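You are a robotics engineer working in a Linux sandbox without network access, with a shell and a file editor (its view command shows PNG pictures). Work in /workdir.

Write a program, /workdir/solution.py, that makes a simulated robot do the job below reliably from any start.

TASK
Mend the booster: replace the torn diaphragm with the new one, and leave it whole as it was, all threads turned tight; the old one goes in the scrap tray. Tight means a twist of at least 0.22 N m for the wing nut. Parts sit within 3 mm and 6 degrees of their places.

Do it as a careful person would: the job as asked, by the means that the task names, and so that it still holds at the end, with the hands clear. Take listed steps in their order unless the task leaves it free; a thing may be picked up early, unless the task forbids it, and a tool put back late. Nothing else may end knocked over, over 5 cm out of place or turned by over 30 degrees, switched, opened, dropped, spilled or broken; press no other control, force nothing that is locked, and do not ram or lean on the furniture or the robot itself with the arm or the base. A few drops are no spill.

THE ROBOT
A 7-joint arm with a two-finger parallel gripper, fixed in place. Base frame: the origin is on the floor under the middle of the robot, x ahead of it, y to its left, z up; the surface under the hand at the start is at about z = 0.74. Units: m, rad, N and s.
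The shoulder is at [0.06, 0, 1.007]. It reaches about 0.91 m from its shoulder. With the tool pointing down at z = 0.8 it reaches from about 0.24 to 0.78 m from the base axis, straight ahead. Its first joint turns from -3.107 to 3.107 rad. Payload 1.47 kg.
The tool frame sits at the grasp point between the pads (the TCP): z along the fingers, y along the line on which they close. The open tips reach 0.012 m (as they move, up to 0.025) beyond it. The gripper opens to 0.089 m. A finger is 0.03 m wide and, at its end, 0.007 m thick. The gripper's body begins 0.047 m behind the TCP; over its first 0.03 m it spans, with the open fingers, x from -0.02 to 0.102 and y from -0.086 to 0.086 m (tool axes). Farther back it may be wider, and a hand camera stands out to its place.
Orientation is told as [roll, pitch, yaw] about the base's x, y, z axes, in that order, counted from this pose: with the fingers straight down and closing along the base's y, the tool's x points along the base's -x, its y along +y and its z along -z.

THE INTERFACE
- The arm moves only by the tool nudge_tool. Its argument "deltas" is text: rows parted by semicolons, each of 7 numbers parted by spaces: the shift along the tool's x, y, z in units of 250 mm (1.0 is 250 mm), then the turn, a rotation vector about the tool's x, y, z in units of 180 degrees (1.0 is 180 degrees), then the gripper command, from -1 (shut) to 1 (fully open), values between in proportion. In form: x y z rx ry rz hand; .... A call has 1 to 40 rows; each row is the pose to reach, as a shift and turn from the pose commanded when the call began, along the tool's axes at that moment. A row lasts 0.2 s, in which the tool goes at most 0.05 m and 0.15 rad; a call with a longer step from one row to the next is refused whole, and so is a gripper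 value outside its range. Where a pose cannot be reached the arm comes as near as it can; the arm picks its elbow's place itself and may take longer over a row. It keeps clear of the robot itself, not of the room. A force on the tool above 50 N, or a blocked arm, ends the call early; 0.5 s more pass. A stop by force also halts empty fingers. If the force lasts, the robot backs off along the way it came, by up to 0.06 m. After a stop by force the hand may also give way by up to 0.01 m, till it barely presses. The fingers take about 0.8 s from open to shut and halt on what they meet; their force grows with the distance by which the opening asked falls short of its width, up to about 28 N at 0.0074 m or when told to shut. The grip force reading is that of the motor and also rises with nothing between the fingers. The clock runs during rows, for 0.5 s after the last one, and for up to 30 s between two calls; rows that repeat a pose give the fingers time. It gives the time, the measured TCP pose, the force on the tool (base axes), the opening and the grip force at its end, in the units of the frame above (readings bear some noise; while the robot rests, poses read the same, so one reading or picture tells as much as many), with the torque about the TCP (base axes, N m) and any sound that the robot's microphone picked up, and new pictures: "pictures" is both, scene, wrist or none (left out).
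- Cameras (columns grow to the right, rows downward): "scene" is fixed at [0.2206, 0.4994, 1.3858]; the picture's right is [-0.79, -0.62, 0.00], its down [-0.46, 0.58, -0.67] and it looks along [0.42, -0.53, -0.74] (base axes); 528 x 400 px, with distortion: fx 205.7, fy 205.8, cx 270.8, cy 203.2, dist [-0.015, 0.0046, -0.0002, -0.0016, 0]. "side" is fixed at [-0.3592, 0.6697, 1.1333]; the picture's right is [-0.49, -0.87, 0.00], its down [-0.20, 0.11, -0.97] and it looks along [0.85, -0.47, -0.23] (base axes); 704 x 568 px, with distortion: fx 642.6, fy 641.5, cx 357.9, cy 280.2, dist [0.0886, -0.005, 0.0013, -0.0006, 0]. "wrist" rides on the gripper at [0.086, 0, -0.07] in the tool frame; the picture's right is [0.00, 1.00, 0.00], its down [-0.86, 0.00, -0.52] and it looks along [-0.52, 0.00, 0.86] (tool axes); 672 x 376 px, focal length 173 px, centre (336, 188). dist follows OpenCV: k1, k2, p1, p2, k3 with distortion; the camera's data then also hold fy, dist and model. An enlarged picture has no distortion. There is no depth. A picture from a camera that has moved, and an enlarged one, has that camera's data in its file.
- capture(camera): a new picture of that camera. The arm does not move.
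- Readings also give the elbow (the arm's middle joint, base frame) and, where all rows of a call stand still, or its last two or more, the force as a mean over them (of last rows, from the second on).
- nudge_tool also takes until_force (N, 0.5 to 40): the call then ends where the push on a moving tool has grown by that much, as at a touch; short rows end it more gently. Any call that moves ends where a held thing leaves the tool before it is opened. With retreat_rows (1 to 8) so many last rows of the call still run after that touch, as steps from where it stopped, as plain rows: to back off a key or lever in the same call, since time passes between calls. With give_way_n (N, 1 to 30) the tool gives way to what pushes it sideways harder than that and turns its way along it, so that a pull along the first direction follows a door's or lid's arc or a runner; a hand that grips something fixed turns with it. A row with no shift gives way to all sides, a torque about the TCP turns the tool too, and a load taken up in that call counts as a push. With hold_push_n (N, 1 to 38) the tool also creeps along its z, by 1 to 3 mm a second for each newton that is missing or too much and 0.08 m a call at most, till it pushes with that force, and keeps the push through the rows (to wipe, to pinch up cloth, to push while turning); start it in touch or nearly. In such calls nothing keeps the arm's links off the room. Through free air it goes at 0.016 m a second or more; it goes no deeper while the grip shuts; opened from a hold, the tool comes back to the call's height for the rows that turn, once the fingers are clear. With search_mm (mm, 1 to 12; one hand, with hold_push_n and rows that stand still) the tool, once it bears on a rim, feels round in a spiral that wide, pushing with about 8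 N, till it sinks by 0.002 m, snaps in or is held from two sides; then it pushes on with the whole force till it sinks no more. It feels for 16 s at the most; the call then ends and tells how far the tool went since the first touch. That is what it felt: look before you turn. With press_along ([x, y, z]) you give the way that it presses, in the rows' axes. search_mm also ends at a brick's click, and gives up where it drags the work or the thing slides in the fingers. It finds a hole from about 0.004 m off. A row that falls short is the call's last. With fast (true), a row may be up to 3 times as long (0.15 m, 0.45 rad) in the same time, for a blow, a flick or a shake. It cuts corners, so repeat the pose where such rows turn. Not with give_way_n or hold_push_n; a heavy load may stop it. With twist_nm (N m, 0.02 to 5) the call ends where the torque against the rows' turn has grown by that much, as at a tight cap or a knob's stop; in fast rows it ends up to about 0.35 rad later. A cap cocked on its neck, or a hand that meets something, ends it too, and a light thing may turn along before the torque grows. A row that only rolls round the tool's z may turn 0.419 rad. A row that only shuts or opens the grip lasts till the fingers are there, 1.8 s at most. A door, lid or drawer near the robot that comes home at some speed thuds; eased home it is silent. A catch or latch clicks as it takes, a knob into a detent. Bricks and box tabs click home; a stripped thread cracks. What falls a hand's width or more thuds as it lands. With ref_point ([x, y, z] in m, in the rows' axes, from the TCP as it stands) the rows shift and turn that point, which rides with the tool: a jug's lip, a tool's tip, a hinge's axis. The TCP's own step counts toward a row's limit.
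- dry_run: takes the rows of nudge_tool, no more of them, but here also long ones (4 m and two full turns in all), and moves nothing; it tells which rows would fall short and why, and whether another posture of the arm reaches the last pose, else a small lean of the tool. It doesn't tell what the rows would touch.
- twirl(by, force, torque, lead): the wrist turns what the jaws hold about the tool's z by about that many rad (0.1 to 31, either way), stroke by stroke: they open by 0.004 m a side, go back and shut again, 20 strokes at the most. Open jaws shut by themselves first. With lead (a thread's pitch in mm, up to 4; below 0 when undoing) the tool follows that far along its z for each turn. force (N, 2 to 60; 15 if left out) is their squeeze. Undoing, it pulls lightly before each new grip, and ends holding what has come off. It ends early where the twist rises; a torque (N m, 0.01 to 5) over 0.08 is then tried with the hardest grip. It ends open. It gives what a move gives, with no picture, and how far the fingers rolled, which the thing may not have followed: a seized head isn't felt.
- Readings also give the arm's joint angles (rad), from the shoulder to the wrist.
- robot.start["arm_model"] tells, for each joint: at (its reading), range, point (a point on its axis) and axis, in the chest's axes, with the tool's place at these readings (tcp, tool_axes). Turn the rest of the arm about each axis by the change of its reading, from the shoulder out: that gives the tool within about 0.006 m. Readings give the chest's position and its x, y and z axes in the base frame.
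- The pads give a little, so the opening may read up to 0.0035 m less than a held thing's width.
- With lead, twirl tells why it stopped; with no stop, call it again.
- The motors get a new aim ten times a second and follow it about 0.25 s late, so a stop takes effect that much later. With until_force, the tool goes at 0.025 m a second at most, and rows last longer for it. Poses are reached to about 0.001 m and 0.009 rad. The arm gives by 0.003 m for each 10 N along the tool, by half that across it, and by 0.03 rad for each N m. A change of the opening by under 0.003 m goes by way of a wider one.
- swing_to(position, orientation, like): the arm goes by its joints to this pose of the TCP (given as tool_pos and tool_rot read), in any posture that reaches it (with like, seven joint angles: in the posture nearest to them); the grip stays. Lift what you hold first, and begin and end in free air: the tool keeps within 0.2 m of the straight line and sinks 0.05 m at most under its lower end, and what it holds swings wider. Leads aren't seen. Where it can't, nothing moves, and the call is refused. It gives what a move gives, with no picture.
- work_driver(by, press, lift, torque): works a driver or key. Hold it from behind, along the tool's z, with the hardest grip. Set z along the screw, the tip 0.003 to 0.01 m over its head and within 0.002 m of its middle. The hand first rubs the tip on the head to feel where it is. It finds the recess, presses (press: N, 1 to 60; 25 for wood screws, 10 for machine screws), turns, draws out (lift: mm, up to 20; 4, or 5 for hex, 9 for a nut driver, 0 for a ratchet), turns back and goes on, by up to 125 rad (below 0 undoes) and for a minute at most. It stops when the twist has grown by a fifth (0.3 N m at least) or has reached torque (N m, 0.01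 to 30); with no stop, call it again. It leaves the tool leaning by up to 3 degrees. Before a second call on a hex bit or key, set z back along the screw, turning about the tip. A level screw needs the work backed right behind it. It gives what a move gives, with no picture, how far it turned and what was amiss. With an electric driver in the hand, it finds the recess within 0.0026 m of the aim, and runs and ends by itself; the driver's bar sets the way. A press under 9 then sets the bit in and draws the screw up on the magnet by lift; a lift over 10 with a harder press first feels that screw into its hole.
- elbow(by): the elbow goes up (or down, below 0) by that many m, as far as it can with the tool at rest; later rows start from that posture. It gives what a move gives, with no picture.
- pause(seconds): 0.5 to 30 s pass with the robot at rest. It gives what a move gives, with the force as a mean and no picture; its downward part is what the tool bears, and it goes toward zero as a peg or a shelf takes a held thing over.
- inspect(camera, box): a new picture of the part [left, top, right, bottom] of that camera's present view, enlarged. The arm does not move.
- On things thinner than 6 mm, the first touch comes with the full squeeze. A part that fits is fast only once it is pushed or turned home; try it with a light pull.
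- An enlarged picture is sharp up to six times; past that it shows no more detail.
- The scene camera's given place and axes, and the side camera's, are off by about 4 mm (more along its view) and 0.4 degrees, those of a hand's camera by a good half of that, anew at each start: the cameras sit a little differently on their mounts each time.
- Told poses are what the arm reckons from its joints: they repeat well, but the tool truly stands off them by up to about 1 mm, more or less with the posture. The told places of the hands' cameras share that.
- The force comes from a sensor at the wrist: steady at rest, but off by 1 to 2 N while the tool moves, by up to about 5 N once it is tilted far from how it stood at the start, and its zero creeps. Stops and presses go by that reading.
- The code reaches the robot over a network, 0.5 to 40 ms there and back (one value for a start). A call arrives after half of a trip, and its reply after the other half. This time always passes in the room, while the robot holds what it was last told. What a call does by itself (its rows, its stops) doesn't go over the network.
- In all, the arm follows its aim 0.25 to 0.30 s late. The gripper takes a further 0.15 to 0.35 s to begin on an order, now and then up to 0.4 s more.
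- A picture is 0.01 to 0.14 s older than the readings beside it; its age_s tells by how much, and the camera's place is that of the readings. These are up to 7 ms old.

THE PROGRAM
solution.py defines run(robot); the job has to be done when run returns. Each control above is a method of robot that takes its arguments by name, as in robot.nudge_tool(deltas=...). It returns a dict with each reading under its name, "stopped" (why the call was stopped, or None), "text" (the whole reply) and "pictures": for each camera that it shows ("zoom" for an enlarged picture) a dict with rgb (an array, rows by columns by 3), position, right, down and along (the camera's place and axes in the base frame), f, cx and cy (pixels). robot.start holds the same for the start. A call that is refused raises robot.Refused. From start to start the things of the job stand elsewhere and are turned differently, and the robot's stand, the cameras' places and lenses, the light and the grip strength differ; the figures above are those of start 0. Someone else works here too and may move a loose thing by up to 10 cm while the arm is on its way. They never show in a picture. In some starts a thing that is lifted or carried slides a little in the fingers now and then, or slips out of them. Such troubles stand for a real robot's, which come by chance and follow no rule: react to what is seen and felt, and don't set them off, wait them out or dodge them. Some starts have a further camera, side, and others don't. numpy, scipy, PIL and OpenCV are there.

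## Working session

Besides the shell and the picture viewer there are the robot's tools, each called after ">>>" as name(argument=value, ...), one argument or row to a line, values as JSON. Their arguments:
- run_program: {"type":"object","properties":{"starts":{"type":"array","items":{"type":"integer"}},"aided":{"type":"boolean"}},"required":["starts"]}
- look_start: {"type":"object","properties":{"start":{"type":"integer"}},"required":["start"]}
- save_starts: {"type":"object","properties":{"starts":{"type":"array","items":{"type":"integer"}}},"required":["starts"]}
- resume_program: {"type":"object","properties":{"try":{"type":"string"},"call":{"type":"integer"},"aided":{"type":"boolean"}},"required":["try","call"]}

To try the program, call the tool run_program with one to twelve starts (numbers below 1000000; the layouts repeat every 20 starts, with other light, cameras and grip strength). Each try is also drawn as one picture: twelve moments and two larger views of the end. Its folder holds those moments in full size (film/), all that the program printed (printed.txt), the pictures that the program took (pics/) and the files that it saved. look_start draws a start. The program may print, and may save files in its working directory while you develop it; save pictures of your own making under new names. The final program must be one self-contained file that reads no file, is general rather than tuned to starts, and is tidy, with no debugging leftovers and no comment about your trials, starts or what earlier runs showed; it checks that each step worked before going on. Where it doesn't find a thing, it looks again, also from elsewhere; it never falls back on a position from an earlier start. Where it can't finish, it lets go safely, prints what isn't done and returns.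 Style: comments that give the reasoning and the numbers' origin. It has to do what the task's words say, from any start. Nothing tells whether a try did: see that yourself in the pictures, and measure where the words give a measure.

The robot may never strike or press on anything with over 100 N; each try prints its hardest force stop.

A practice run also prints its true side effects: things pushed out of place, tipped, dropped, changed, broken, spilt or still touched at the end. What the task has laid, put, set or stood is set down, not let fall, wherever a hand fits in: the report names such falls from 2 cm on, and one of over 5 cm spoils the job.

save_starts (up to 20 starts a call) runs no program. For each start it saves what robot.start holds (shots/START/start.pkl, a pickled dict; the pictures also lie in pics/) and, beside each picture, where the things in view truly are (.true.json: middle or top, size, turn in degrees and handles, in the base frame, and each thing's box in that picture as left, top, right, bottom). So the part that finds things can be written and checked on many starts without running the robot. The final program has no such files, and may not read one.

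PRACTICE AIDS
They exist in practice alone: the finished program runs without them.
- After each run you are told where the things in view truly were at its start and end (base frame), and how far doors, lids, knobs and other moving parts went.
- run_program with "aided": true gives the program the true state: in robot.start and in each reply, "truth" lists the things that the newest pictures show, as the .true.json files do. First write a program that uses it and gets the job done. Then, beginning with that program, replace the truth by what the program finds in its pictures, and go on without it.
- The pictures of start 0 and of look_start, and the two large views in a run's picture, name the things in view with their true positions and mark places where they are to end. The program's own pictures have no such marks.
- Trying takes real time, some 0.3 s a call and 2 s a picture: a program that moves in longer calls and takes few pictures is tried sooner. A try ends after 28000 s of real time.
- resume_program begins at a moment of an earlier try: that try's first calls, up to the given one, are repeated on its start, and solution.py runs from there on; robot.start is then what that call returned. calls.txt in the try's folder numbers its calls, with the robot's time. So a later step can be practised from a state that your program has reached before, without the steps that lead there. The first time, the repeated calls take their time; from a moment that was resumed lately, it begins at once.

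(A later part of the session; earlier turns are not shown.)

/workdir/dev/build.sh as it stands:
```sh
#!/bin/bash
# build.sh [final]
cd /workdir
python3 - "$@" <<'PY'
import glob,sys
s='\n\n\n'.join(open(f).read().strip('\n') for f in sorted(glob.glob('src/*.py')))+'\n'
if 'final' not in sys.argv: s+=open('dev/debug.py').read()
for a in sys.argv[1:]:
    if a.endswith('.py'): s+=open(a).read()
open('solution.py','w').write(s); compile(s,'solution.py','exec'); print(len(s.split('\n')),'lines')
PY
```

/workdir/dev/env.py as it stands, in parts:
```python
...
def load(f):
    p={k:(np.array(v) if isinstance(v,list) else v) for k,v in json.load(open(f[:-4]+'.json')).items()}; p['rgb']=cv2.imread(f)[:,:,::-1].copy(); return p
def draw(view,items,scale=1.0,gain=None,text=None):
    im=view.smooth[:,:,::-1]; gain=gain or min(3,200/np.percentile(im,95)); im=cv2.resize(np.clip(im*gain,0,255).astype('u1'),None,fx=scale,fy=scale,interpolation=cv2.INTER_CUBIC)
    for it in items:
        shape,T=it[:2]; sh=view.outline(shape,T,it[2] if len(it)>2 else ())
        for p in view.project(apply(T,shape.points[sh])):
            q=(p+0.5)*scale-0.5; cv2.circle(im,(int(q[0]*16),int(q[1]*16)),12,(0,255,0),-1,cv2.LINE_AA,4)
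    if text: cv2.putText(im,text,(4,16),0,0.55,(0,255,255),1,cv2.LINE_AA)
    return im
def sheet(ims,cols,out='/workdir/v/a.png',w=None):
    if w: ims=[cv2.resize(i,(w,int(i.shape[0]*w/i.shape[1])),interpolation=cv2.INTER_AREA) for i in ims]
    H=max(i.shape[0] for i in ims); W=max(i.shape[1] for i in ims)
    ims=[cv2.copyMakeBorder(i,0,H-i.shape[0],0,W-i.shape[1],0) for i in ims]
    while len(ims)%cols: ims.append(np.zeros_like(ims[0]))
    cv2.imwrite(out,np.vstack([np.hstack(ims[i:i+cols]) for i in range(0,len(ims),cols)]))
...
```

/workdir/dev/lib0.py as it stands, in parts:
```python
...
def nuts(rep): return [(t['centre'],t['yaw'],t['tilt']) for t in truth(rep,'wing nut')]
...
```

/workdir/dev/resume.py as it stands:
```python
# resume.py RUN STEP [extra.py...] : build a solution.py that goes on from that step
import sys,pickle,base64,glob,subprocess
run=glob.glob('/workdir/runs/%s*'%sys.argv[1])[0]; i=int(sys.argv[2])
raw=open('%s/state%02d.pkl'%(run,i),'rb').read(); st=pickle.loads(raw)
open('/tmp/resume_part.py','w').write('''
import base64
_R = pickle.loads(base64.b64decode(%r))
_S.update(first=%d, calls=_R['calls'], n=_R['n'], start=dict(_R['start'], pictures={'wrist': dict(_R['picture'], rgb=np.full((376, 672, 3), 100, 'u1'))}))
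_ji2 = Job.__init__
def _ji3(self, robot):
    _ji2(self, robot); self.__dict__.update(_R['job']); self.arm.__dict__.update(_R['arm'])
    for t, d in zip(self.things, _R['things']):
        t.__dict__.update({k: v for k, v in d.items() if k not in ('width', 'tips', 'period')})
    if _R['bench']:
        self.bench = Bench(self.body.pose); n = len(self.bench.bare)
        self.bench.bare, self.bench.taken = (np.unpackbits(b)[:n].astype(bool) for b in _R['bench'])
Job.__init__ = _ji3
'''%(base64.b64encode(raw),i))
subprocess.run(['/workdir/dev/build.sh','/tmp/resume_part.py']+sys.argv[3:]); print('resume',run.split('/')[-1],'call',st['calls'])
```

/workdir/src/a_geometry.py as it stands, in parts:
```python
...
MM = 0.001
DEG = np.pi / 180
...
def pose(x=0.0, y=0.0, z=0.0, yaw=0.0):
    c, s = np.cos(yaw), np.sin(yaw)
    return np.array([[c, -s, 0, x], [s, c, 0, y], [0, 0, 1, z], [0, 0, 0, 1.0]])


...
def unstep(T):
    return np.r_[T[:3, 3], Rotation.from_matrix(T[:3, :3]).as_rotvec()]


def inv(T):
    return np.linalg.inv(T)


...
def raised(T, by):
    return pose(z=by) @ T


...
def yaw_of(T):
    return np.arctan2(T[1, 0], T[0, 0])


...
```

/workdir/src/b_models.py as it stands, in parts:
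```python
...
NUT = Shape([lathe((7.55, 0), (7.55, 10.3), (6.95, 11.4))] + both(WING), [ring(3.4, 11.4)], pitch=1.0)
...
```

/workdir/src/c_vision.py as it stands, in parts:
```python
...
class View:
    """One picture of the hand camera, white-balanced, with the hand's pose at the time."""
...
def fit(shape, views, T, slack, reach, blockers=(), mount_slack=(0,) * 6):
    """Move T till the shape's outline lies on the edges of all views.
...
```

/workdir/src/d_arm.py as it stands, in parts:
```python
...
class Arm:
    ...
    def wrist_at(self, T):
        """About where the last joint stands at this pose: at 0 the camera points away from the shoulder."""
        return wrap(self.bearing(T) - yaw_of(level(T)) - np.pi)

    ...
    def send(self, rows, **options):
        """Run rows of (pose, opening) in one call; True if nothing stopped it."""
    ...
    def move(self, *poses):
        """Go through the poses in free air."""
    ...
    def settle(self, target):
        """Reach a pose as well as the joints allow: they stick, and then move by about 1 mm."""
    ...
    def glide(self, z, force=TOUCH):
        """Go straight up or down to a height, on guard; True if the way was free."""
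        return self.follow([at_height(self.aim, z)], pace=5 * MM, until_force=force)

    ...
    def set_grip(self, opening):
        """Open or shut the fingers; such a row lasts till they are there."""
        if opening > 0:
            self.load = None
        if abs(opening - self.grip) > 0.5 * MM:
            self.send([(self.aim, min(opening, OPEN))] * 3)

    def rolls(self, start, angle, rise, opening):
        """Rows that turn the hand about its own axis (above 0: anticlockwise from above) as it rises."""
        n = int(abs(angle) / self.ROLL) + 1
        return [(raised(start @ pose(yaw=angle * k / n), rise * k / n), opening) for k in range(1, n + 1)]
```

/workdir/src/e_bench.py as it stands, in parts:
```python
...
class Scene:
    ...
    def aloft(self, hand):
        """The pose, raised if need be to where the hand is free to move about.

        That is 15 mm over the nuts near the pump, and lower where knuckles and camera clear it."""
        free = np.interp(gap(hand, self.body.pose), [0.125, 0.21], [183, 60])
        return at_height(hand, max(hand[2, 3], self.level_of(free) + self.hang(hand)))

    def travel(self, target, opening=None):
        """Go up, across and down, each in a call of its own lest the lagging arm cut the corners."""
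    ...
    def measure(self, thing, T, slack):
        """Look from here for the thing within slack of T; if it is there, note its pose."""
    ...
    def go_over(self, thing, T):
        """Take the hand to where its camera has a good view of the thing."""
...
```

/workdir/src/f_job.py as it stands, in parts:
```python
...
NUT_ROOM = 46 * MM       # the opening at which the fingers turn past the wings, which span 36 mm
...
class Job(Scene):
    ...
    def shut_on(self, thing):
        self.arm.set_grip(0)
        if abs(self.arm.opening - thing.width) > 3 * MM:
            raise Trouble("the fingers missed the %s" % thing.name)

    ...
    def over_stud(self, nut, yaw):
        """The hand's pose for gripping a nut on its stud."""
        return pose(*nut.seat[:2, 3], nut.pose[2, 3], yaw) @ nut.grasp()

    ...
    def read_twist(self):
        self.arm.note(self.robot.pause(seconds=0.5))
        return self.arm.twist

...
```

```bash
cd /workdir; ls runs/011_start0 | tr '\n' ' '; grep -v "settle\|glide" runs/011_start0/printed.txt | cut -c1-170
```

```text
bench.png calls.txt film film.png log.pkl pics printed.txt solution.py state11.pkl state12.pkl state13.pkl state14.pkl state15.pkl state16.pkl state17.pkl state18.pkl state19.pkl view045.jpg view046.jpg view047.jpg view048.jpg view049.jpg view050.jpg view051.jpg view052.jpg view053.jpg view054.jpg    0.0 c284 == step 11
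   0.0 c284 screw_on first wing nut
   0.0 c284   take first wing nut
   0.0 c284     find first wing nut
 561.1 c287         locate v45 NUT (60.9 -100.6 0.0 y-179.8 t0.0) q0.75 moved [-0.7   0.29  0.    0.    0.   -0.08]
 561.1 c287     best_grasp first wing nut ->  (60.9 -100.6 27.5 y-179.8 t0.0) w34
 570.3 c293     shut_on first wing nut ->  (61.2 -100.2 28.0 y179.9 t0.3) F[ 0.  -0.2  0.1] Tz0.00 w14.7 j7 1.61
 571.2 c294   insert first wing nut 158.8000 152.1000
 579.1 c298         locate v46 NUT (-31.4 1.2 180.9 y9.2 t4.8) q0.68 moved [ 3.21  0.15 -2.92  0.01 -4.9  -0.22]
 579.1 c298         locate v46 NUT (-47.7 -2.3 187.2 y11.6 t3.5) q0.41 moved [-13.26  -0.81   3.34   0.67  -3.52   2.23]
 579.1 c298     check_hold  ->  [  4.06   0.15 -30.84   0.28  -4.73   0.03] truth [0.339, 0.39, 0.935] y144.0 t0 [0.278, 0.449, 0.751] y134.0 t0
 585.2 c302     touch_down 0.9303 -> False (-37.8 -0.2 187.1 y9.1 t4.9) F[-0.5 -0.3  2.7] Tz-0.01 w14.7 j7 -1.62
 586.8 c303     touch_down 0.9236 -> True (-37.8 -0.1 187.0 y9.1 t4.9) F[-0.2 -0.5  0.8] Tz0.00 w14.7 j7 -1.62
 588.5 c304     touch_down 0.9254 -> True (-37.7 -0.0 187.0 y9.1 t4.9) F[-0.2 -0.4  0.7] Tz-0.01 w14.7 j7 -1.62
 597.1 c305         !! ['the tool went since the first touch: [0.0037, -0.0027, -0.0076]', 'stopped in row 30: it sank and bears again, or is held from two sides; the com
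 597.1 c305     feel_in  -> True (-33.1 0.6 179.3 y9.3 t5.5) F[-1.4 -0.3  7.2] Tz0.00 w14.7 j7 -1.65
 610.3 c309   turn_nut first wing nut -3.1416 -> True (-35.6 0.5 178.5 y-170.7 t0.1) F[ 0.9 -2.1  0.2] Tz0.03 w14.7 j7 1.60
 612.2 c311   holds_to_thread  -> True (-35.6 0.5 178.5 y-170.9 t0.1) F[ 1.4 -2.6  0.2] Tz-0.03 w14.7 j7 1.60
 619.2 c313   turn_nut first wing nut -3.1416 -> True (-35.8 0.5 177.9 y-171.0 t0.1) F[0.  0.2 0.3] Tz0.00 w14.7 j7 1.61
 626.6 c315   turn_nut first wing nut -3.1416 -> True (-35.6 0.3 177.3 y-171.0 t0.2) F[ 1.1 -2.4  0.3] Tz0.02 w14.7 j7 1.61
 633.8 c317   turn_nut first wing nut -3.1416 -> True (-35.2 0.5 176.7 y-171.2 t0.3) F[ 0.8 -2.   0.5] Tz0.03 w14.7 j7 1.61
 640.4 c319   turn_nut first wing nut -3.1416 -> True (-35.7 0.4 176.3 y-171.1 t0.2) F[ 1.  -2.6  0.3] Tz0.03 w14.7 j7 1.61
 647.8 c321   turn_nut first wing nut -3.1416 -> True (-36.1 0.2 175.8 y-170.7 t0.2) F[ 0.2  0.  -0.2] Tz-0.01 w14.7 j7 1.60
 654.6 c323   turn_nut first wing nut -3.1416 -> True (-35.4 0.4 175.1 y-170.9 t0.1) F[ 0.8 -2.   0.8] Tz-0.01 w14.7 j7 1.61
 661.4 c325   turn_nut first wing nut -3.1416 -> True (-35.6 0.4 174.9 y-170.8 t0.2) F[ 1.3 -2.   0.2] Tz0.03 w14.7 j7 1.61
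 668.2 c327   turn_nut first wing nut -3.1416 -> True (-35.8 0.5 174.7 y-170.8 t0.3) F[-0.3  0.1  0.1] Tz0.01 w14.7 j7 1.61
 675.1 c329   turn_nut first wing nut -3.1416 -> True (-35.0 0.5 174.1 y-170.9 t0.2) F[ 0.9 -1.6  1.1] Tz-0.02 w14.7 j7 1.61
 682.6 c331   turn_nut first wing nut -3.1416 -> True (-35.4 0.4 173.8 y-171.0 t0.2) F[ 0.9 -1.9  0.9] Tz0.00 w14.7 j7 1.61
 685.3 c333 == step 12
 685.3 c333 screw_on second wing nut
 685.3 c333   take second wing nut
 685.3 c333     find second wing nut
 691.5 c336         locate v47 NUT (-120.1 0.2 0.0 y-1.7 t0.0) q0.69 moved [-0.07  0.12  0.    0.    0.   -1.39]
 691.5 c336     best_grasp second wing nut ->  (-120.1 0.2 27.5 y-1.7 t0.0) w34
 699.9 c341     shut_on second wing nut ->  (-120.3 0.4 26.8 y-1.7 t0.2) F[-0.1  0.2  0.1] Tz0.00 w14.7 j7 -0.96
 700.8 c342   insert second wing nut 158.8000 152.1000
 705.8 c345         locate v48 NUT (39.8 -0.0 180.4 y0.4 t4.6) q0.72 moved [ 3.26 -0.07 -1.96 -0.01 -4.47  0.25]
 705.8 c345         locate v48 NUT (37.1 -0.0 181.9 y0.4 t1.1) q0.81 moved [ 1.13 -0.09 -0.4   0.01  1.23  0.25]
 705.8 c345     check_hold  ->  [  1.11  -0.09 -27.17   0.12   1.34   0.23] truth [0.339, 0.39, 0.897] y135.0 t0 [0.39, 0.339, 0.933] y136.0 t0
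 710.2 c347     touch_down 0.9264 -> True (34.9 0.4 183.9 y0.7 t1.4) F[ 0.  -0.2  0.5] Tz-0.01 w14.7 j7 -1.52
 711.9 c348     touch_down 0.9223 -> True (34.7 0.4 184.0 y0.7 t1.4) F[-0.2 -0.5  1. ] Tz0.00 w14.7 j7 -1.52
 719.0 c349         !! ['the tool went since the first touch: [0.0003, -0.0006, -0.0054]', 'stopped in row 30: it sank and bears again, or is held from two sides; the com
 719.0 c349     feel_in  -> True (35.1 0.5 178.3 y0.5 t2.2) F[ 0.4 -0.6  7.4] Tz0.02 w14.7 j7 -1.50
 732.4 c353   turn_nut second wing nut -3.1416 -> True (35.8 0.1 178.4 y-179.8 t0.1) F[-0.4 -0.1 -0.1] Tz0.03 w14.7 j7 1.59
 734.3 c355   holds_to_thread  -> True (35.8 0.1 178.4 y-179.7 t0.1) F[-0.9 -0.2 -0.1] Tz0.00 w14.7 j7 1.59
 741.3 c357   turn_nut second wing nut -3.1416 -> True (36.6 -0.1 178.1 y-179.6 t0.1) F[-0.7 -0.1  0.3] Tz-0.01 w14.7 j7 1.59
 748.6 c359   turn_nut second wing nut -3.1416 -> True (36.2 -0.1 177.1 y-179.7 t0.1) F[-0.3  0.   0. ] Tz0.00 w14.7 j7 1.60
 755.4 c361   turn_nut second wing nut -3.1416 -> True (36.3 -0.1 176.6 y-179.6 t0.2) F[-0.2  0.   0.1] Tz0.02 w14.7 j7 1.60
 763.3 c363   turn_nut second wing nut -3.1416 -> True (36.1 -0.1 176.3 y-179.4 t0.0) F[ 0.2 -0.2 -0.1] Tz-0.01 w14.7 j7 1.59
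 770.5 c365   turn_nut second wing nut -3.1416 -> True (36.4 -0.1 176.3 y-179.5 t0.1) F[-0.2 -0.5  0. ] Tz0.02 w14.7 j7 1.59
 777.9 c367   turn_nut second wing nut -3.1416 -> True (36.3 -0.1 175.9 y-179.5 t0.1) F[-0.4 -0.1  0. ] Tz-0.02 w14.7 j7 1.59
 785.3 c369   turn_nut second wing nut -3.1416 -> True (36.3 0.2 174.7 y-179.7 t0.2) F[-0.6 -0.7  0. ] Tz-0.02 w14.7 j7 1.60
 792.4 c371   turn_nut second wing nut -3.1416 -> True (36.2 0.1 174.3 y-179.7 t0.1) F[-0.2  0.1  0.3] Tz0.03 w14.7 j7 1.60
 800.0 c373   turn_nut second wing nut -3.1416 -> True (36.4 0.0 173.8 y-179.4 t0.2) F[-0.2 -0.3  0.4] Tz-0.02 w14.7 j7 1.59
 807.8 c375       !! ['stopped in row 8: the torque grew by the amount asked; the commanded pose is now the measured one']
 807.8 c375   turn_nut second wing nut -3.1416 -> False (36.6 0.0 173.2 y-176.0 t0.3) F[-0.4 -0.6  0.3] Tz-0.05 w14.7 j7 1.54
 810.5 c377 == step 13
 810.5 c377 tighten first wing nut 0.1200
 816.7 c380     locate v49 NUT (-36.1 0.1 147.1 y-0.1 t0.0) q0.81 moved [-0.07  0.1   1.02  0.    0.   -9.35]
 827.2 c388   shut_on first wing nut ->  (-35.9 0.4 174.8 y0.0 t0.1) F[0.4 0.4 0.4] Tz0.00 w14.7 j7 -1.37
 828.4 c389   turn_nut first wing nut -0.1200 -> True (-35.9 0.4 174.8 y-6.9 t0.1) F[ 0.3 -0.   0.4] Tz0.00 w14.7 j7 -1.25
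 829.5 c390   turn_nut first wing nut -0.1200 -> True (-35.9 0.5 174.8 y-13.7 t0.1) F[ 0.1 -0.1  0.3] Tz0.05 w14.7 j7 -1.13
 830.7 c391   turn_nut first wing nut -0.0700 -> True (-35.9 0.4 174.8 y-17.9 t0.1) F[ 0.1 -0.1  0.5] Tz0.00 w14.7 j7 -1.06
 831.9 c392   turn_nut first wing nut -0.1200 -> True (-35.8 0.5 174.8 y-24.7 t0.2) F[ 0.1 -0.1  0.4] Tz-0.03 w14.4 j7 -0.94
 833.0 c393   turn_nut first wing nut -0.1500 -> True (-35.9 0.5 174.7 y-33.1 t0.2) F[-0.  -0.3  0.3] Tz0.07 w14.4 j7 -0.80
 834.2 c394   turn_nut first wing nut -0.0500 -> True (-35.9 0.5 174.7 y-36.1 t0.1) F[ 0.2 -0.4  0.5] Tz0.06 w14.4 j7 -0.74
 835.3 c395   turn_nut first wing nut -0.0600 -> True (-35.9 0.5 174.7 y-39.6 t0.2) F[ 0.  -0.1  0.4] Tz0.06 w14.4 j7 -0.68
 836.5 c396   turn_nut first wing nut -0.0600 -> True (-35.9 0.5 174.7 y-42.9 t0.3) F[-0.  -0.2  0.2] Tz0.08 w14.1 j7 -0.63
 837.6 c397   turn_nut first wing nut -0.0400 -> True (-35.9 0.5 174.7 y-45.1 t0.2) F[-0.1 -0.2  0.4] Tz0.13 w14.1 j7 -0.59
 840.9 c400   turn_nut first wing nut -0.0400 -> True (-35.9 0.5 174.7 y-47.6 t0.2) F[ 0.  -0.2  0.5] Tz0.09 w14.1 j7 -0.55
 842.0 c401   turn_nut first wing nut -0.0400 -> True (-35.9 0.5 174.7 y-49.7 t0.2) F[ 0.  -0.3  0.4] Tz0.15 w14.1 j7 -0.51
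 845.2 c404   turn_nut first wing nut -0.0400 -> True (-35.9 0.5 174.7 y-51.9 t0.2) F[ 0.2 -0.3  0.3] Tz0.11 w14.1 j7 -0.47
 846.4 c405   turn_nut first wing nut -0.0400 -> True (-35.9 0.5 174.7 y-54.3 t0.2) F[ 0.1 -0.2  0.6] Tz0.04 w14.1 j7 -0.43
 847.5 c406   turn_nut first wing nut -0.0800 -> True (-35.9 0.5 174.7 y-58.6 t0.1) F[-0.  -0.1  0.4] Tz0.12 w14.4 j7 -0.35
 848.7 c407   turn_nut first wing nut -0.0400 -> True (-35.9 0.5 174.7 y-60.9 t0.1) F[ 0.2 -0.4  0.4] Tz0.21 w14.4 j7 -0.31
 853.5 c411 == step 14
 853.5 c411 tighten second wing nut 0.1200
 856.6 c413     locate v50 NUT (36.0 -0.0 146.7 y4.6 t0.0) q0.83 moved [-0.01 -0.01  0.12  0.    0.    0.36]
 867.3 c421   shut_on second wing nut ->  (35.8 0.2 174.8 y4.6 t0.3) F[ 0.2 -0.1  0.4] Tz0.02 w14.7 j7 -1.62
 868.5 c422   turn_nut second wing nut -0.1000 -> True (35.8 0.2 174.8 y-1.0 t0.3) F[0.2 0.2 0.2] Tz0.04 w14.7 j7 -1.52
 869.6 c423   turn_nut second wing nut -0.0800 -> True (35.8 0.2 174.8 y-5.5 t0.3) F[-0.  -0.3  0.2] Tz0.03 w14.7 j7 -1.44
 870.8 c424   turn_nut second wing nut -0.0900 -> True (35.8 0.2 174.8 y-11.0 t0.3) F[0.3 0.  0.3] Tz-0.05 w14.4 j7 -1.35
 872.0 c425   turn_nut second wing nut -0.1700 -> True (35.8 0.2 174.8 y-20.3 t0.3) F[ 0.  -0.1  0.3] Tz0.10 w14.1 j7 -1.19
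 873.1 c426   turn_nut second wing nut -0.0400 -> True (35.8 0.2 174.8 y-22.6 t0.3) F[-0.2 -0.4  0.2] Tz0.15 w14.1 j7 -1.15
 876.3 c429   turn_nut second wing nut -0.0400 -> True (35.8 0.2 174.8 y-24.9 t0.2) F[ 0.2 -0.1  0.4] Tz0.15 w14.4 j7 -1.10
 879.5 c432   turn_nut second wing nut -0.0400 -> True (35.8 0.2 174.8 y-27.2 t0.3) F[ 0.2 -0.2  0.3] Tz0.08 w14.4 j7 -1.06
 880.7 c433   turn_nut second wing nut -0.0400 -> True (35.8 0.2 174.8 y-29.5 t0.2) F[ 0.2 -0.1  0.3] Tz0.04 w14.4 j7 -1.02
 881.9 c434   turn_nut second wing nut -0.0800 -> True (35.8 0.2 174.8 y-34.1 t0.2) F[ 0.1 -0.1  0.4] Tz0.13 w14.4 j7 -0.94
 885.1 c437   turn_nut second wing nut -0.0400 -> True (35.8 0.2 174.8 y-36.3 t0.2) F[-0.2 -0.4  0.1] Tz0.11 w14.4 j7 -0.91
 886.2 c438   turn_nut second wing nut -0.0400 -> True (35.8 0.2 174.7 y-38.8 t0.1) F[ 0.2 -0.1  0.3] Tz0.15 w14.4 j7 -0.86
 889.4 c441   turn_nut second wing nut -0.0400 -> True (35.8 0.2 174.7 y-40.7 t0.1) F[ 0.2 -0.3  0.5] Tz0.15 w14.4 j7 -0.83
 894.2 c445 == step 15
 894.2 c445 tighten first wing nut 0.3600
 897.4 c447     locate v51 NUT (-35.7 0.0 146.5 y-41.9 t0.0) q0.80 moved [ 0.24  0.35 -0.47  0.    0.   19.55]
 908.5 c454   shut_on first wing nut ->  (-35.4 0.2 174.8 y-42.0 t0.3) F[0.2 0.2 0.3] Tz0.01 w14.7 j7 -0.65
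 909.7 c455   turn_nut first wing nut -0.2500 -> True (-35.6 0.4 174.8 y-56.3 t0.3) F[0.2 0.1 0.2] Tz-0.02 w14.4 j7 -0.40
 910.9 c456   turn_nut first wing nut -0.2500 -> True (-35.7 0.4 174.7 y-70.0 t0.2) F[ 0.5 -0.1  0.8] Tz0.34 w14.4 j7 -0.16
 912.0 c457   turn_nut first wing nut -0.0400 -> True (-35.7 0.4 174.7 y-72.1 t0.2) F[ 0.2 -0.2  1.1] Tz0.29 w14.4 j7 -0.12
 913.2 c458   turn_nut first wing nut -0.0733 -> True (-35.7 0.4 174.7 y-76.2 t0.3) F[ 0.1 -0.2  0.7] Tz0.37 w14.7 j7 -0.05
 916.4 c461   turn_nut first wing nut -0.0400 -> True (-35.7 0.4 174.7 y-78.6 t0.2) F[ 0.2 -0.1  0.8] Tz0.42 w14.7 j7 -0.01
 919.6 c464   turn_nut first wing nut -0.0400 -> True (-35.7 0.4 174.7 y-80.6 t0.3) F[-0.1 -0.3  1. ] Tz0.36 w14.7 j7 0.03
 920.8 c465   turn_nut first wing nut -0.0400 -> True (-35.7 0.4 174.7 y-83.2 t0.3) F[ 0.2 -0.1  1. ] Tz0.45 w14.7 j7 0.07
 924.0 c468   turn_nut first wing nut -0.0400 -> True (-35.7 0.4 174.7 y-85.1 t0.3) F[ 0.2 -0.3  1. ] Tz0.46 w14.7 j7 0.11
 927.2 c471   turn_nut first wing nut -0.0400 -> True (-35.7 0.4 174.7 y-87.6 t0.3) F[ 0.3 -0.1  1.1] Tz0.56 w14.7 j7 0.15
 930.4 c474   turn_nut first wing nut -0.0400 -> True (-35.8 0.5 174.7 y-89.8 t0.3) F[ 0.2 -0.5  0.9] Tz0.47 w14.7 j7 0.19
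 935.2 c478 == step 16
 935.2 c478 tighten second wing nut 0.3600
 938.3 c480     locate v52 NUT (36.2 -0.1 146.4 y-22.1 t0.0) q0.82 moved [ 0.23  0.12 -0.17  0.    0.   19.13]
 950.5 c488   shut_on second wing nut ->  (36.1 -0.1 174.4 y-22.0 t0.3) F[0.5 0.4 0.4] Tz-0.04 w14.7 j7 -1.16
 951.6 c489   turn_nut second wing nut -0.2500 -> True (36.3 -0.3 174.3 y-36.7 t0.2) F[2.  1.2 0.5] Tz-0.04 w14.4 j7 -0.90
 952.8 c490   turn_nut second wing nut -0.2500 -> True (36.2 -0.2 174.3 y-50.2 t0.2) F[0.4 0.3 0.5] Tz0.23 w14.4 j7 -0.67
 953.9 c491   turn_nut second wing nut -0.1267 -> True (36.1 -0.3 174.3 y-57.4 t0.1) F[ 0.2 -0.2  0.5] Tz0.21 w14.4 j7 -0.54
 955.1 c492   turn_nut second wing nut -0.1467 -> True (36.1 -0.3 174.3 y-65.9 t0.1) F[ 0.3 -0.3  0.7] Tz0.53 w14.7 j7 -0.39
 959.7 c496 == step 17
 959.7 c496 tighten first wing nut 0.3600
 962.8 c498     locate v53 NUT (-35.6 0.1 145.5 y-70.0 t0.0) q0.77 moved [-0.04  0.08 -0.84  0.    0.   20.72]
 975.0 c506   shut_on first wing nut ->  (-35.9 0.6 173.4 y-70.3 t0.1) F[ 0.6 -0.2  0.3] Tz-0.01 w14.7 j7 -0.15
 976.9 c507   turn_nut first wing nut -0.2500 -> True (-35.9 0.3 173.4 y-84.7 t0.0) F[ 0.6  0.2 -0. ] Tz-0.09 w14.4 j7 0.10
 978.1 c508   turn_nut first wing nut -0.2500 -> True (-36.1 0.2 173.6 y-97.5 t0.0) F[ 1.2 -0.  -2.9] Tz0.75 w15.3 j7 0.32
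 984.0 c512 == step 18
 984.0 c512 tighten second wing nut 0.3600
 990.2 c515     locate v54 NUT (36.2 -0.1 146.5 y-46.4 t0.0) q0.78 moved [-0.   -0.    0.2   0.    0.   20.02]
1001.4 c522   shut_on second wing nut ->  (36.1 0.0 174.7 y-46.3 t0.3) F[-0.5 -0.   0.4] Tz0.02 w14.7 j7 -0.74
1002.5 c523   turn_nut second wing nut -0.2500 -> True (36.1 0.1 174.6 y-60.7 t0.4) F[-0.   0.3  0.2] Tz-0.04 w14.4 j7 -0.49
1003.7 c524   turn_nut second wing nut -0.2500 -> True (36.1 0.0 174.6 y-74.1 t0.4) F[ 0.2 -1.   0.6] Tz0.65 w14.7 j7 -0.25
1008.4 c528 == step 19
1008.4 c528 stand_clear 
The booster is mended.
cpu 4
```

View /workdir/runs/011_start0/film.png

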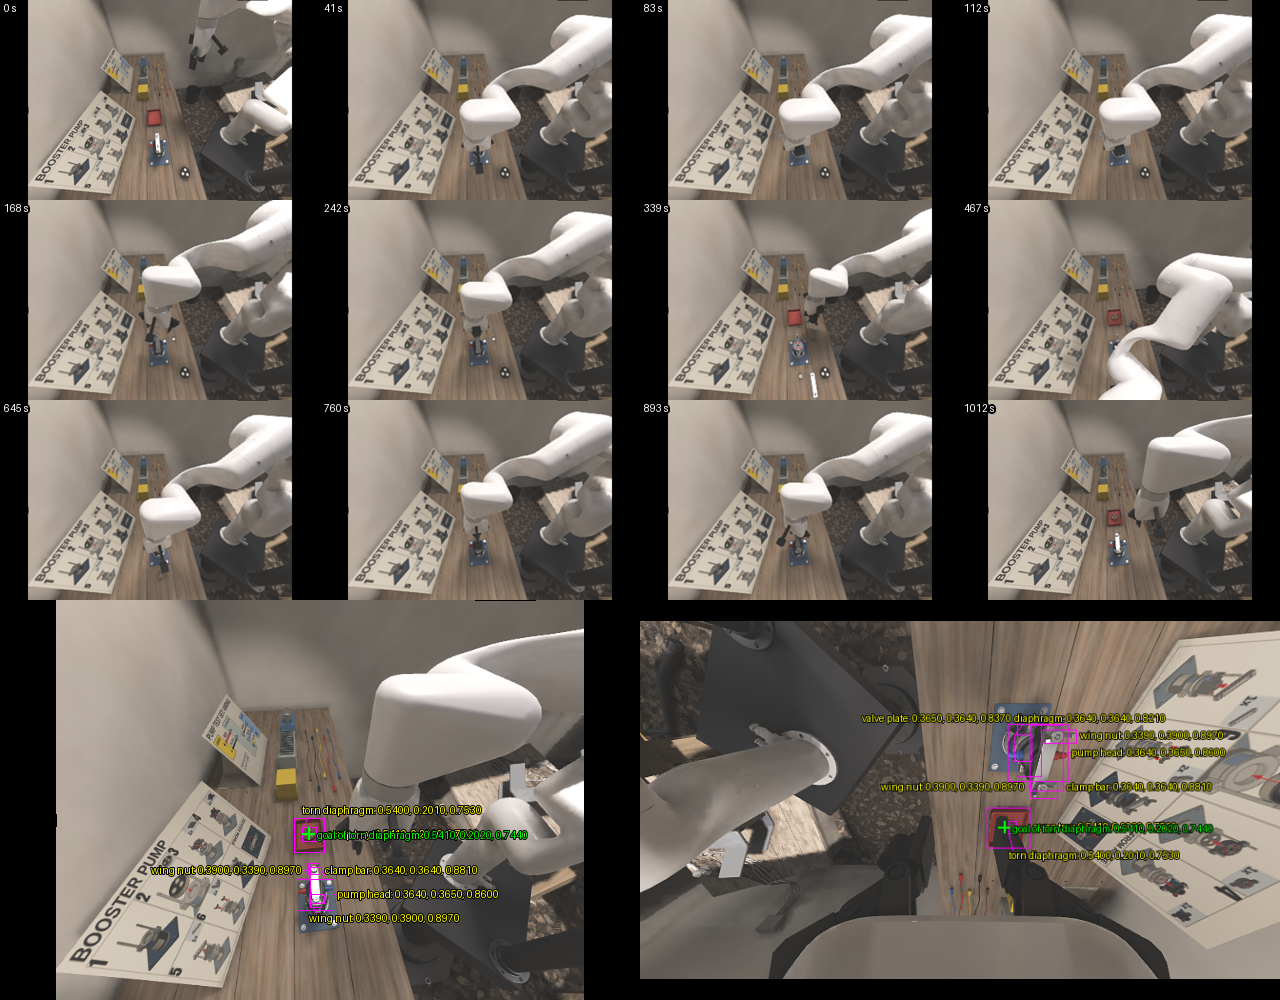

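```bash
cd /workdir; cat > dev/x1.py <<'E'

def _exp(self):
    arm = self.arm; nut = self.nuts[0]
    def yaws():
        rep = self.robot.inspect(camera='wrist', box=[300, 150, 380, 230])
        return [t['yaw'] for t in rep['truth'] if t['name'] == 'wing nut']
    def grab(nut):
        self.go_over(nut, nut.pose)
        self.measure(nut, nut.pose, [1.6 * MM, 1.6 * MM, 1.6 * MM, 0, 0, 45 * DEG])
        hands = [self.over_stud(nut, yaw_of(nut.pose) + turn) for turn in (0, np.pi)]
        hand = min(hands, key=lambda T: abs(arm.wrist_at(T) + 0.9))
        self.travel(self.aloft(hand), NUT_ROOM)
        arm.settle(raised(hand, 26 * MM)); arm.glide(hand[2, 3])
        print('zero', [self.read_twist() for _ in range(5)])
        self.shut_on(nut)
    def tw(n): return np.array([self.robot.pause(seconds=0.5)['wrist_torque'][2] for _ in range(n)])
    grab(nut)
    for k in range(16):
        arm.send(arm.rolls(arm.aim, -0.1, 0, 0) * 3)
        a = arm.twist; t = tw(5)
        print('A', k, 'aim %.1f hand %.1f' % (yaw_of(arm.aim) / DEG, yaw_of(arm.pose) / DEG), 'w%.1f' % (arm.opening * 1e3), a, t, 'mean %.3f' % t.mean(), yaws() if k % 2 else '')
    print(self.robot.pause(seconds=5)['text']); print(tw(8), yaws())
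    arm.set_grip(NUT_ROOM); print('open', yaws(), tw(3)); arm.move(self.aloft(arm.aim))
    nut = self.nuts[1]; grab(nut)
    for goal in (0.12, 0.2, 0.3, 0.3):
        rows = arm.rolls(arm.aim, -0.0399, 0, 0)
        rows = [(arm.aim @ pose(yaw=-0.04 * k), 0) for k in range(1, 21)]
        r = arm.send(rows, twist_nm=goal); a = arm.twist; t = tw(5)
        print('B', goal, r, 'aim %.1f hand %.1f' % (yaw_of(arm.aim) / DEG, yaw_of(arm.pose) / DEG), 'w%.1f' % (arm.opening * 1e3), a, t, 'mean %.3f' % t.mean(), yaws())
    for k in range(14):
        arm.send(arm.rolls(arm.aim, -0.08, 0, 0) * 3)
        a = arm.twist; t = tw(4)
        print('C', k, 'aim %.1f hand %.1f' % (yaw_of(arm.aim) / DEG, yaw_of(arm.pose) / DEG), 'w%.1f' % (arm.opening * 1e3), a, t, 'mean %.3f' % t.mean(), yaws() if k % 2 else '')
        if arm.opening > 0.019: break
    arm.set_grip(NUT_ROOM); print('open', yaws(), tw(3)); arm.move(self.aloft(arm.aim))
Job.steps = lambda self: [('exp', functools.partial(_exp, self))]
E
python3 dev/resume.py 011 13 dev/x1.py; sed -n '375,378p' runs/011_start0/calls.txt; wc -l runs/011_start0/calls.txt
```

```text
1467 lines
resume 011_start0 call 377
375 807.8 s nudge_tool
376 809.6 s nudge_tool
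377 810.5 s nudge_tool
378 815.3 s nudge_tool
529 runs/011_start0/calls.txt
```

>>> resume_program(
  try="011_start0",
  call=377,
  aided=true,
)

```text
start 0: the program ran to its end; ended at 1074 s after 256 calls; force stops 0; side effects: none; picture: runs/012_start0/film.png
truly, at the start (base frame, m): diaphragm middle [0.189, 0.36, 0.749], turned 89.0 degrees; valve plate middle [0.364, 0.364, 0.837], turned -45.0 degrees; pump head middle [0.364, 0.364, 0.86], turned -45.0 degrees; clamp bar middle [0.364, 0.364, 0.881], turned -45.0 degrees; wing nut middle [0.339, 0.39, 0.897], turned -45.0 degrees; wing nut middle [0.39, 0.339, 0.897], turned -45.0 degrees; torn diaphragm middle [0.364, 0.364, 0.821], turned -45.0 degrees; scrap top [0.541, 0.202, 0.744], turned -45.0 degrees
truly, at the end (base frame, m): diaphragm middle [0.364, 0.364, 0.821], turned 76.0 degrees; valve plate middle [0.365, 0.364, 0.837], turned -45.0 degrees; pump head middle [0.364, 0.365, 0.86], turned -45.0 degrees; clamp bar middle [0.364, 0.364, 0.881], turned -45.0 degrees; wing nut middle [0.339, 0.39, 0.897], turned 64.0 degrees; wing nut middle [0.39, 0.339, 0.897], turned 62.0 degrees; torn diaphragm middle [0.54, 0.201, 0.753], turned 90.0 degrees; scrap top [0.541, 0.202, 0.744], turned -45.0 degrees; scrap tray middle [0.541, 0.202, 0.752], turned -45.0 degrees; leaflet middle [0.613, 0.52, 0.873], turned -57.0 degrees
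.1 c512   locate v50 NUT (36.3 -0.1 146.4 y4.5 t0.0) q0.84 moved [ 0.29 -0.15 -0.17  0.    0.    0.22]
 957.1 c515 settle (36.0 0.0 199.9 y4.5 t0.0) ->  (35.8 0.3 200.2 y4.5 t0.2) F[-0.7  0.   0.3] Tz0.00 w45.9 j7 -1.63
 958.8 c516 glide 0.9143 -> True (36.1 -0.8 174.0 y4.5 t0.2) F[-0.1 -0.1  0.2] Tz0.00 w45.9 j7 -1.62
zero [0.0, 0.0, 0.0, 0.01, 0.0]
 965.7 c522 shut_on second wing nut ->  (36.4 0.0 174.2 y4.5 t0.2) F[-0.6 -0.4  0.4] Tz0.05 w14.7 j7 -1.62
 966.5 c523   !! ['stopped in row 2: the torque grew by the amount asked; the commanded pose is now the measured one']
B 0.12 False aim -40.7 hand -40.7 w14.7 -0.08 [-0.01  0.02 -0.05  0.02  0.  ] mean -0.004 [64.0, 139.0]
 974.7 c530   !! ['stopped in row 11: the torque grew by the amount asked; the commanded pose is now the measured one']
B 0.2 False aim -59.9 hand -59.9 w14.4 -0.05 [-0.04  0.   -0.01  0.03 -0.1 ] mean -0.024 [64.0, 139.0]
 980.9 c537   !! ['stopped in row 3: the torque grew by the amount asked; the commanded pose is now the measured one']
B 0.3 False aim -62.6 hand -62.6 w14.4 -0.14 [ 0.02  0.01 -0.07  0.07  0.02] mean 0.010 [64.0, 136.0]
 989.2 c544   !! ['stopped in row 7: the torque grew by the amount asked; the commanded pose is now the measured one']
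B 0.3 False aim -75.0 hand -75.0 w14.4 -0.17 [-0.05 -0.04 -0.09  0.    0.04] mean -0.028 [64.0, 123.0]
C 0 aim -79.6 hand -78.6 w14.4 0.17 [0.11 0.12 0.14 0.15] mean 0.130 
C 1 aim -84.2 hand -83.4 w14.4 0.13 [0.11 0.14 0.15 0.13] mean 0.133 [64.0, 115.0]
C 2 aim -88.8 hand -87.9 w14.4 0.31 [0.13 0.05 0.25 0.14] mean 0.143 
C 3 aim -93.3 hand -92.5 w14.4 0.2 [0.27 0.19 0.09 0.2 ] mean 0.188 [64.0, 106.0]
C 4 aim -97.9 hand -96.9 w14.4 0.25 [0.2  0.24 0.25 0.21] mean 0.225 
C 5 aim -102.5 hand -101.4 w14.4 0.23 [0.21 0.35 0.15 0.26] mean 0.242 [64.0, 97.0]
C 6 aim -107.1 hand -105.9 w14.4 0.44 [0.4  0.29 0.22 0.3 ] mean 0.302 
C 7 aim -111.7 hand -110.6 w14.7 0.45 [0.44 0.25 0.14 0.35] mean 0.295 [64.0, 88.0]
C 8 aim -116.3 hand -115.0 w14.7 0.45 [0.44 0.25 0.27 0.34] mean 0.325 
C 9 aim -120.8 hand -119.5 w14.7 0.55 [0.33 0.3  0.27 0.3 ] mean 0.300 [64.0, 79.0]
C 10 aim -125.4 hand -124.0 w14.7 0.43 [0.5  0.32 0.36 0.36] mean 0.385 
C 11 aim -130.0 hand -128.6 w14.7 0.51 [0.36 0.34 0.42 0.4 ] mean 0.380 [64.0, 70.0]
C 12 aim -134.6 hand -133.2 w14.7 0.61 [0.44 0.34 0.29 0.27] mean 0.335 
C 13 aim -139.2 hand -137.5 w14.7 0.57 [0.57 0.54 0.46 0.41] mean 0.495 [64.0, 62.0]
open [64.0, 62.0] [0.01 0.   0.01]
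The booster is mended.
cpu 1
```

```bash
cd /workdir; cut -c1-200 runs/012_start0/printed.txt | head -48
```

```text
 816.7 c380   locate v49 NUT (-35.8 0.1 146.2 y0.8 t0.0) q0.81 moved [ 0.26  0.09  0.14  0.    0.   -8.43]
 820.6 c383 settle (-36.0 0.0 199.7 y0.8 t0.0) ->  (-36.0 -0.0 200.0 y0.5 t0.2) F[-0.2  0.   0.3] Tz-0.01 w45.9 j7 -1.40
 822.4 c384 glide 0.9141 -> True (-36.0 -0.2 174.2 y1.0 t0.3) F[-0.2  0.   0.1] Tz0.00 w45.9 j7 -1.39
zero [0.0, -0.01, 0.0, -0.01, -0.01]
 829.3 c390 shut_on first wing nut ->  (-35.9 0.2 174.2 y1.0 t0.2) F[0.6 0.6 0.2] Tz-0.01 w14.7 j7 -1.39
A 0 aim -49.6 hand -49.4 w14.7 0.03 [0.01 0.   0.01 0.01 0.01] mean 0.008 
A 1 aim -55.4 hand -55.0 w14.7 0.03 [0.03 0.02 0.02 0.02 0.01] mean 0.020 [124.0, 139.0]
A 2 aim -61.1 hand -61.1 w14.7 0.0 [ 0.04 -0.02 -0.01 -0.01 -0.01] mean -0.002 
A 3 aim -66.8 hand -66.8 w14.7 0.02 [-0.03 -0.04 -0.05 -0.02  0.  ] mean -0.028 [122.0, 139.0]
A 4 aim -72.5 hand -72.5 w14.4 -0.02 [-0.04 -0.04 -0.04 -0.04 -0.04] mean -0.040 
A 5 aim -78.3 hand -78.1 w14.4 0.02 [0.02 0.01 0.   0.01 0.  ] mean 0.008 [120.0, 139.0]
A 6 aim -84.0 hand -83.7 w14.4 0.08 [0.05 0.02 0.06 0.   0.05] mean 0.036 
A 7 aim -89.7 hand -89.5 w14.1 0.1 [0.03 0.03 0.   0.09 0.01] mean 0.032 [109.0, 139.0]
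A 8 aim -95.5 hand -95.1 w14.4 0.14 [0.1  0.   0.03 0.09 0.07] mean 0.058 
A 9 aim -101.2 hand -101.0 w14.4 0.16 [ 0.04  0.12  0.11 -0.02  0.14] mean 0.078 [98.0, 139.0]
A 10 aim -106.9 hand -106.4 w14.4 0.12 [0.11 0.07 0.03 0.   0.11] mean 0.064 
A 11 aim -112.7 hand -112.4 w14.4 0.24 [0.16 0.18 0.14 0.1  0.11] mean 0.138 [86.0, 139.0]
A 12 aim -118.4 hand -117.8 w14.4 0.25 [0.15 0.12 0.13 0.1  0.13] mean 0.126 
A 13 aim -124.1 hand -123.7 w14.4 0.36 [0.23 0.13 0.16 0.18 0.16] mean 0.172 [75.0, 139.0]
A 14 aim -129.8 hand -129.1 w14.4 0.34 [0.35 0.25 0.16 0.21 0.14] mean 0.222 
A 15 aim -135.6 hand -134.8 w14.7 0.35 [0.25 0.29 0.28 0.18 0.16] mean 0.232 [64.0, 139.0]
time: 935.9
tool_pos: [0.3379, 0.3898, 0.9144]
tool_rot: [0.004, -0.002, -2.359]
force: [-0.2, 0.0, 0.7]
mean force: [-0.12, -0.16, 0.81]
wrist_torque: [-0.19, 0.06, 0.2]
opening: 0.0144
finger_force: 27.7
joint angles: [0.569, 0.096, 0.393, 2.091, -0.047, 0.963, 0.206]
elbow: [0.114, 0.0581, 1.294]
chest position: [-0.0, 0.0001, 1.0069]
chest axes: [[1.0, 0.0, 0.0], [0.0, 1.0, 0.0], [0.0, 0.0, 1.0]]
[0.13 0.18 0.07 0.16 0.17 0.1  0.15 0.14] [64.0, 139.0]
open [64.0, 139.0] [0. 0. 0.]
 953.1 c512   locate v50 NUT (36.3 -0.1 146.4 y4.5 t0.0) q0.84 moved [ 0.29 -0.15 -0.17  0.    0.    0.22]
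 957.1 c515 settle (36.0 0.0 199.9 y4.5 t0.0) ->  (35.8 0.3 200.2 y4.5 t0.2) F[-0.7  0.   0.3] Tz0.00 w45.9 j7 -1.63
 958.8 c516 glide 0.9143 -> True (36.1 -0.8 174.0 y4.5 t0.2) F[-0.1 -0.1  0.2] Tz0.00 w45.9 j7 -1.62
zero [0.0, 0.0, 0.0, 0.01, 0.0]
 965.7 c522 shut_on second wing nut ->  (36.4 0.0 174.2 y4.5 t0.2) F[-0.6 -0.4  0.4] Tz0.05 w14.7 j7 -1.62
 966.5 c523   !! ['stopped in row 2: the torque grew by the amount asked; the commanded pose is now the measured one']
B 0.12 False aim -40.7 hand -40.7 w14.7 -0.08 [-0.01  0.02 -0.05  0.02  0.  ] mean -0.004 [64.0, 139.0]
 974.7 c530   !! ['stopped in row 11: the torque grew by the amount asked; the commanded pose is now the measured one']
B 0.2 False aim -59.9 hand -59.9 w14.4 -0.05 [-0.04  0.   -0.01  0.03 -0.1 ] mean -0.024 [64.0, 139.0]
 980.9 c537   !! ['stopped in row 3: the torque grew by the amount asked; the commanded pose is now the measured one']
B 0.3 False aim -62.6 hand -62.6 w14.4 -0.14 [ 0.02  0.01 -0.07  0.07  0.02] mean 0.010 [64.0, 136.0]
 989.2 c544   !! ['stopped in row 7: the torque grew by the amount asked; the commanded pose is now the measured one']
B 0.3 False aim -75.0 hand -75.0 w14.4 -0.17 [-0.05 -0.04 -0.09  0.    0.04] mean -0.028 [64.0, 123.0]
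```

```bash
cd /workdir
cat > dev/lg.py <<'E'
exec(open('/workdir/dev/env.py').read())
class Log:
    def __init__(s,run):
        s.dir=glob.glob('/workdir/runs/%s*'%run)[0]; s.L=pickle.load(open(s.dir+'/log.pkl','rb'))
        s.v={e[1]:e for e in s.L if e[0]=='view'}
    def view(s,n):
        e=s.v[n]; pic=dict(e[2],rgb=cv2.imread(s.dir+'/view%03d.jpg'%n)[:,:,::-1].copy())
        v=View(pic,e[3],e[4],e[5],e[6]); v.truth=e[7]; v.opening=e[4]
        for l in s.loc(n): v.camera=l[8]
        return v
    def loc(s,n): return [e for e in s.L if e[0]=='locate' and e[1]==n]
    def blockers(s,e): return [(globals()[n],T) for n,T in e[7]]
U6=np.array([1e3]*3+[1/DEG]*3)
E
cat > dev/t1.py <<'E'
exec(open('/workdir/dev/lg.py').read())
ims=[]
for run,n in (('011',46),('011',48),('010',48)):
    g=Log(run); v=g.view(n); e=g.loc(n)[0]
    T0=e[3]
    T1,q1,_=fit(NUT,[v],T0,[1*MM,.5*MM,1*MM,0,1*DEG,3*DEG],1.2*MM)
    print(unstep(inv(v.hand)@T0)*U6,unstep(inv(v.hand)@T1)*U6,q1,unstep(inv(v.hand)@e[4])*U6,e[5])
    ims+= [draw(v,[(NUT,T1)],gain=2.5,text='prior fit %.2f'%q1)[:,150:520],draw(v,[(NUT,e[4])],gain=2.5,text='found %.2f'%e[5])[:,150:520]]
    print(ims[-1].shape)
sheet([ims[i] for i in (0,2,4,1,3,5)],3,w=480)
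E
OMP_NUM_THREADS=1 python3 dev/t1.py
```

```text
[  0.2533   0.     -27.9649   0.2868   0.1713   0.2385] [ -0.0603  -0.0366 -27.5306   0.2869   0.343    0.5491] 0.8004039964298613 [  4.0625   0.1473 -30.8395   0.2849  -4.7291   0.0312] 0.6795307921083752
(376, 370, 3)
[  0.0999   0.     -26.7669   0.1146   0.1146  -0.0135] [  0.4284  -0.1077 -26.0872   0.1148   0.1449   0.197 ] 0.8312551342825982 [  3.8102  -0.0737 -28.7026   0.1057  -4.3504   0.2378] 0.7205502009095204
(376, 370, 3)
[ -0.0183   0.     -27.4647  -0.1146  -0.0002  -0.2021] [  0.7675  -0.0671 -26.7332  -0.1149  -0.1884  -0.0678] 0.803661721327388 [  3.7376  -0.02   -29.2449  -0.1192  -2.0006   0.0175] 0.7486555424003295
(376, 370, 3)
```

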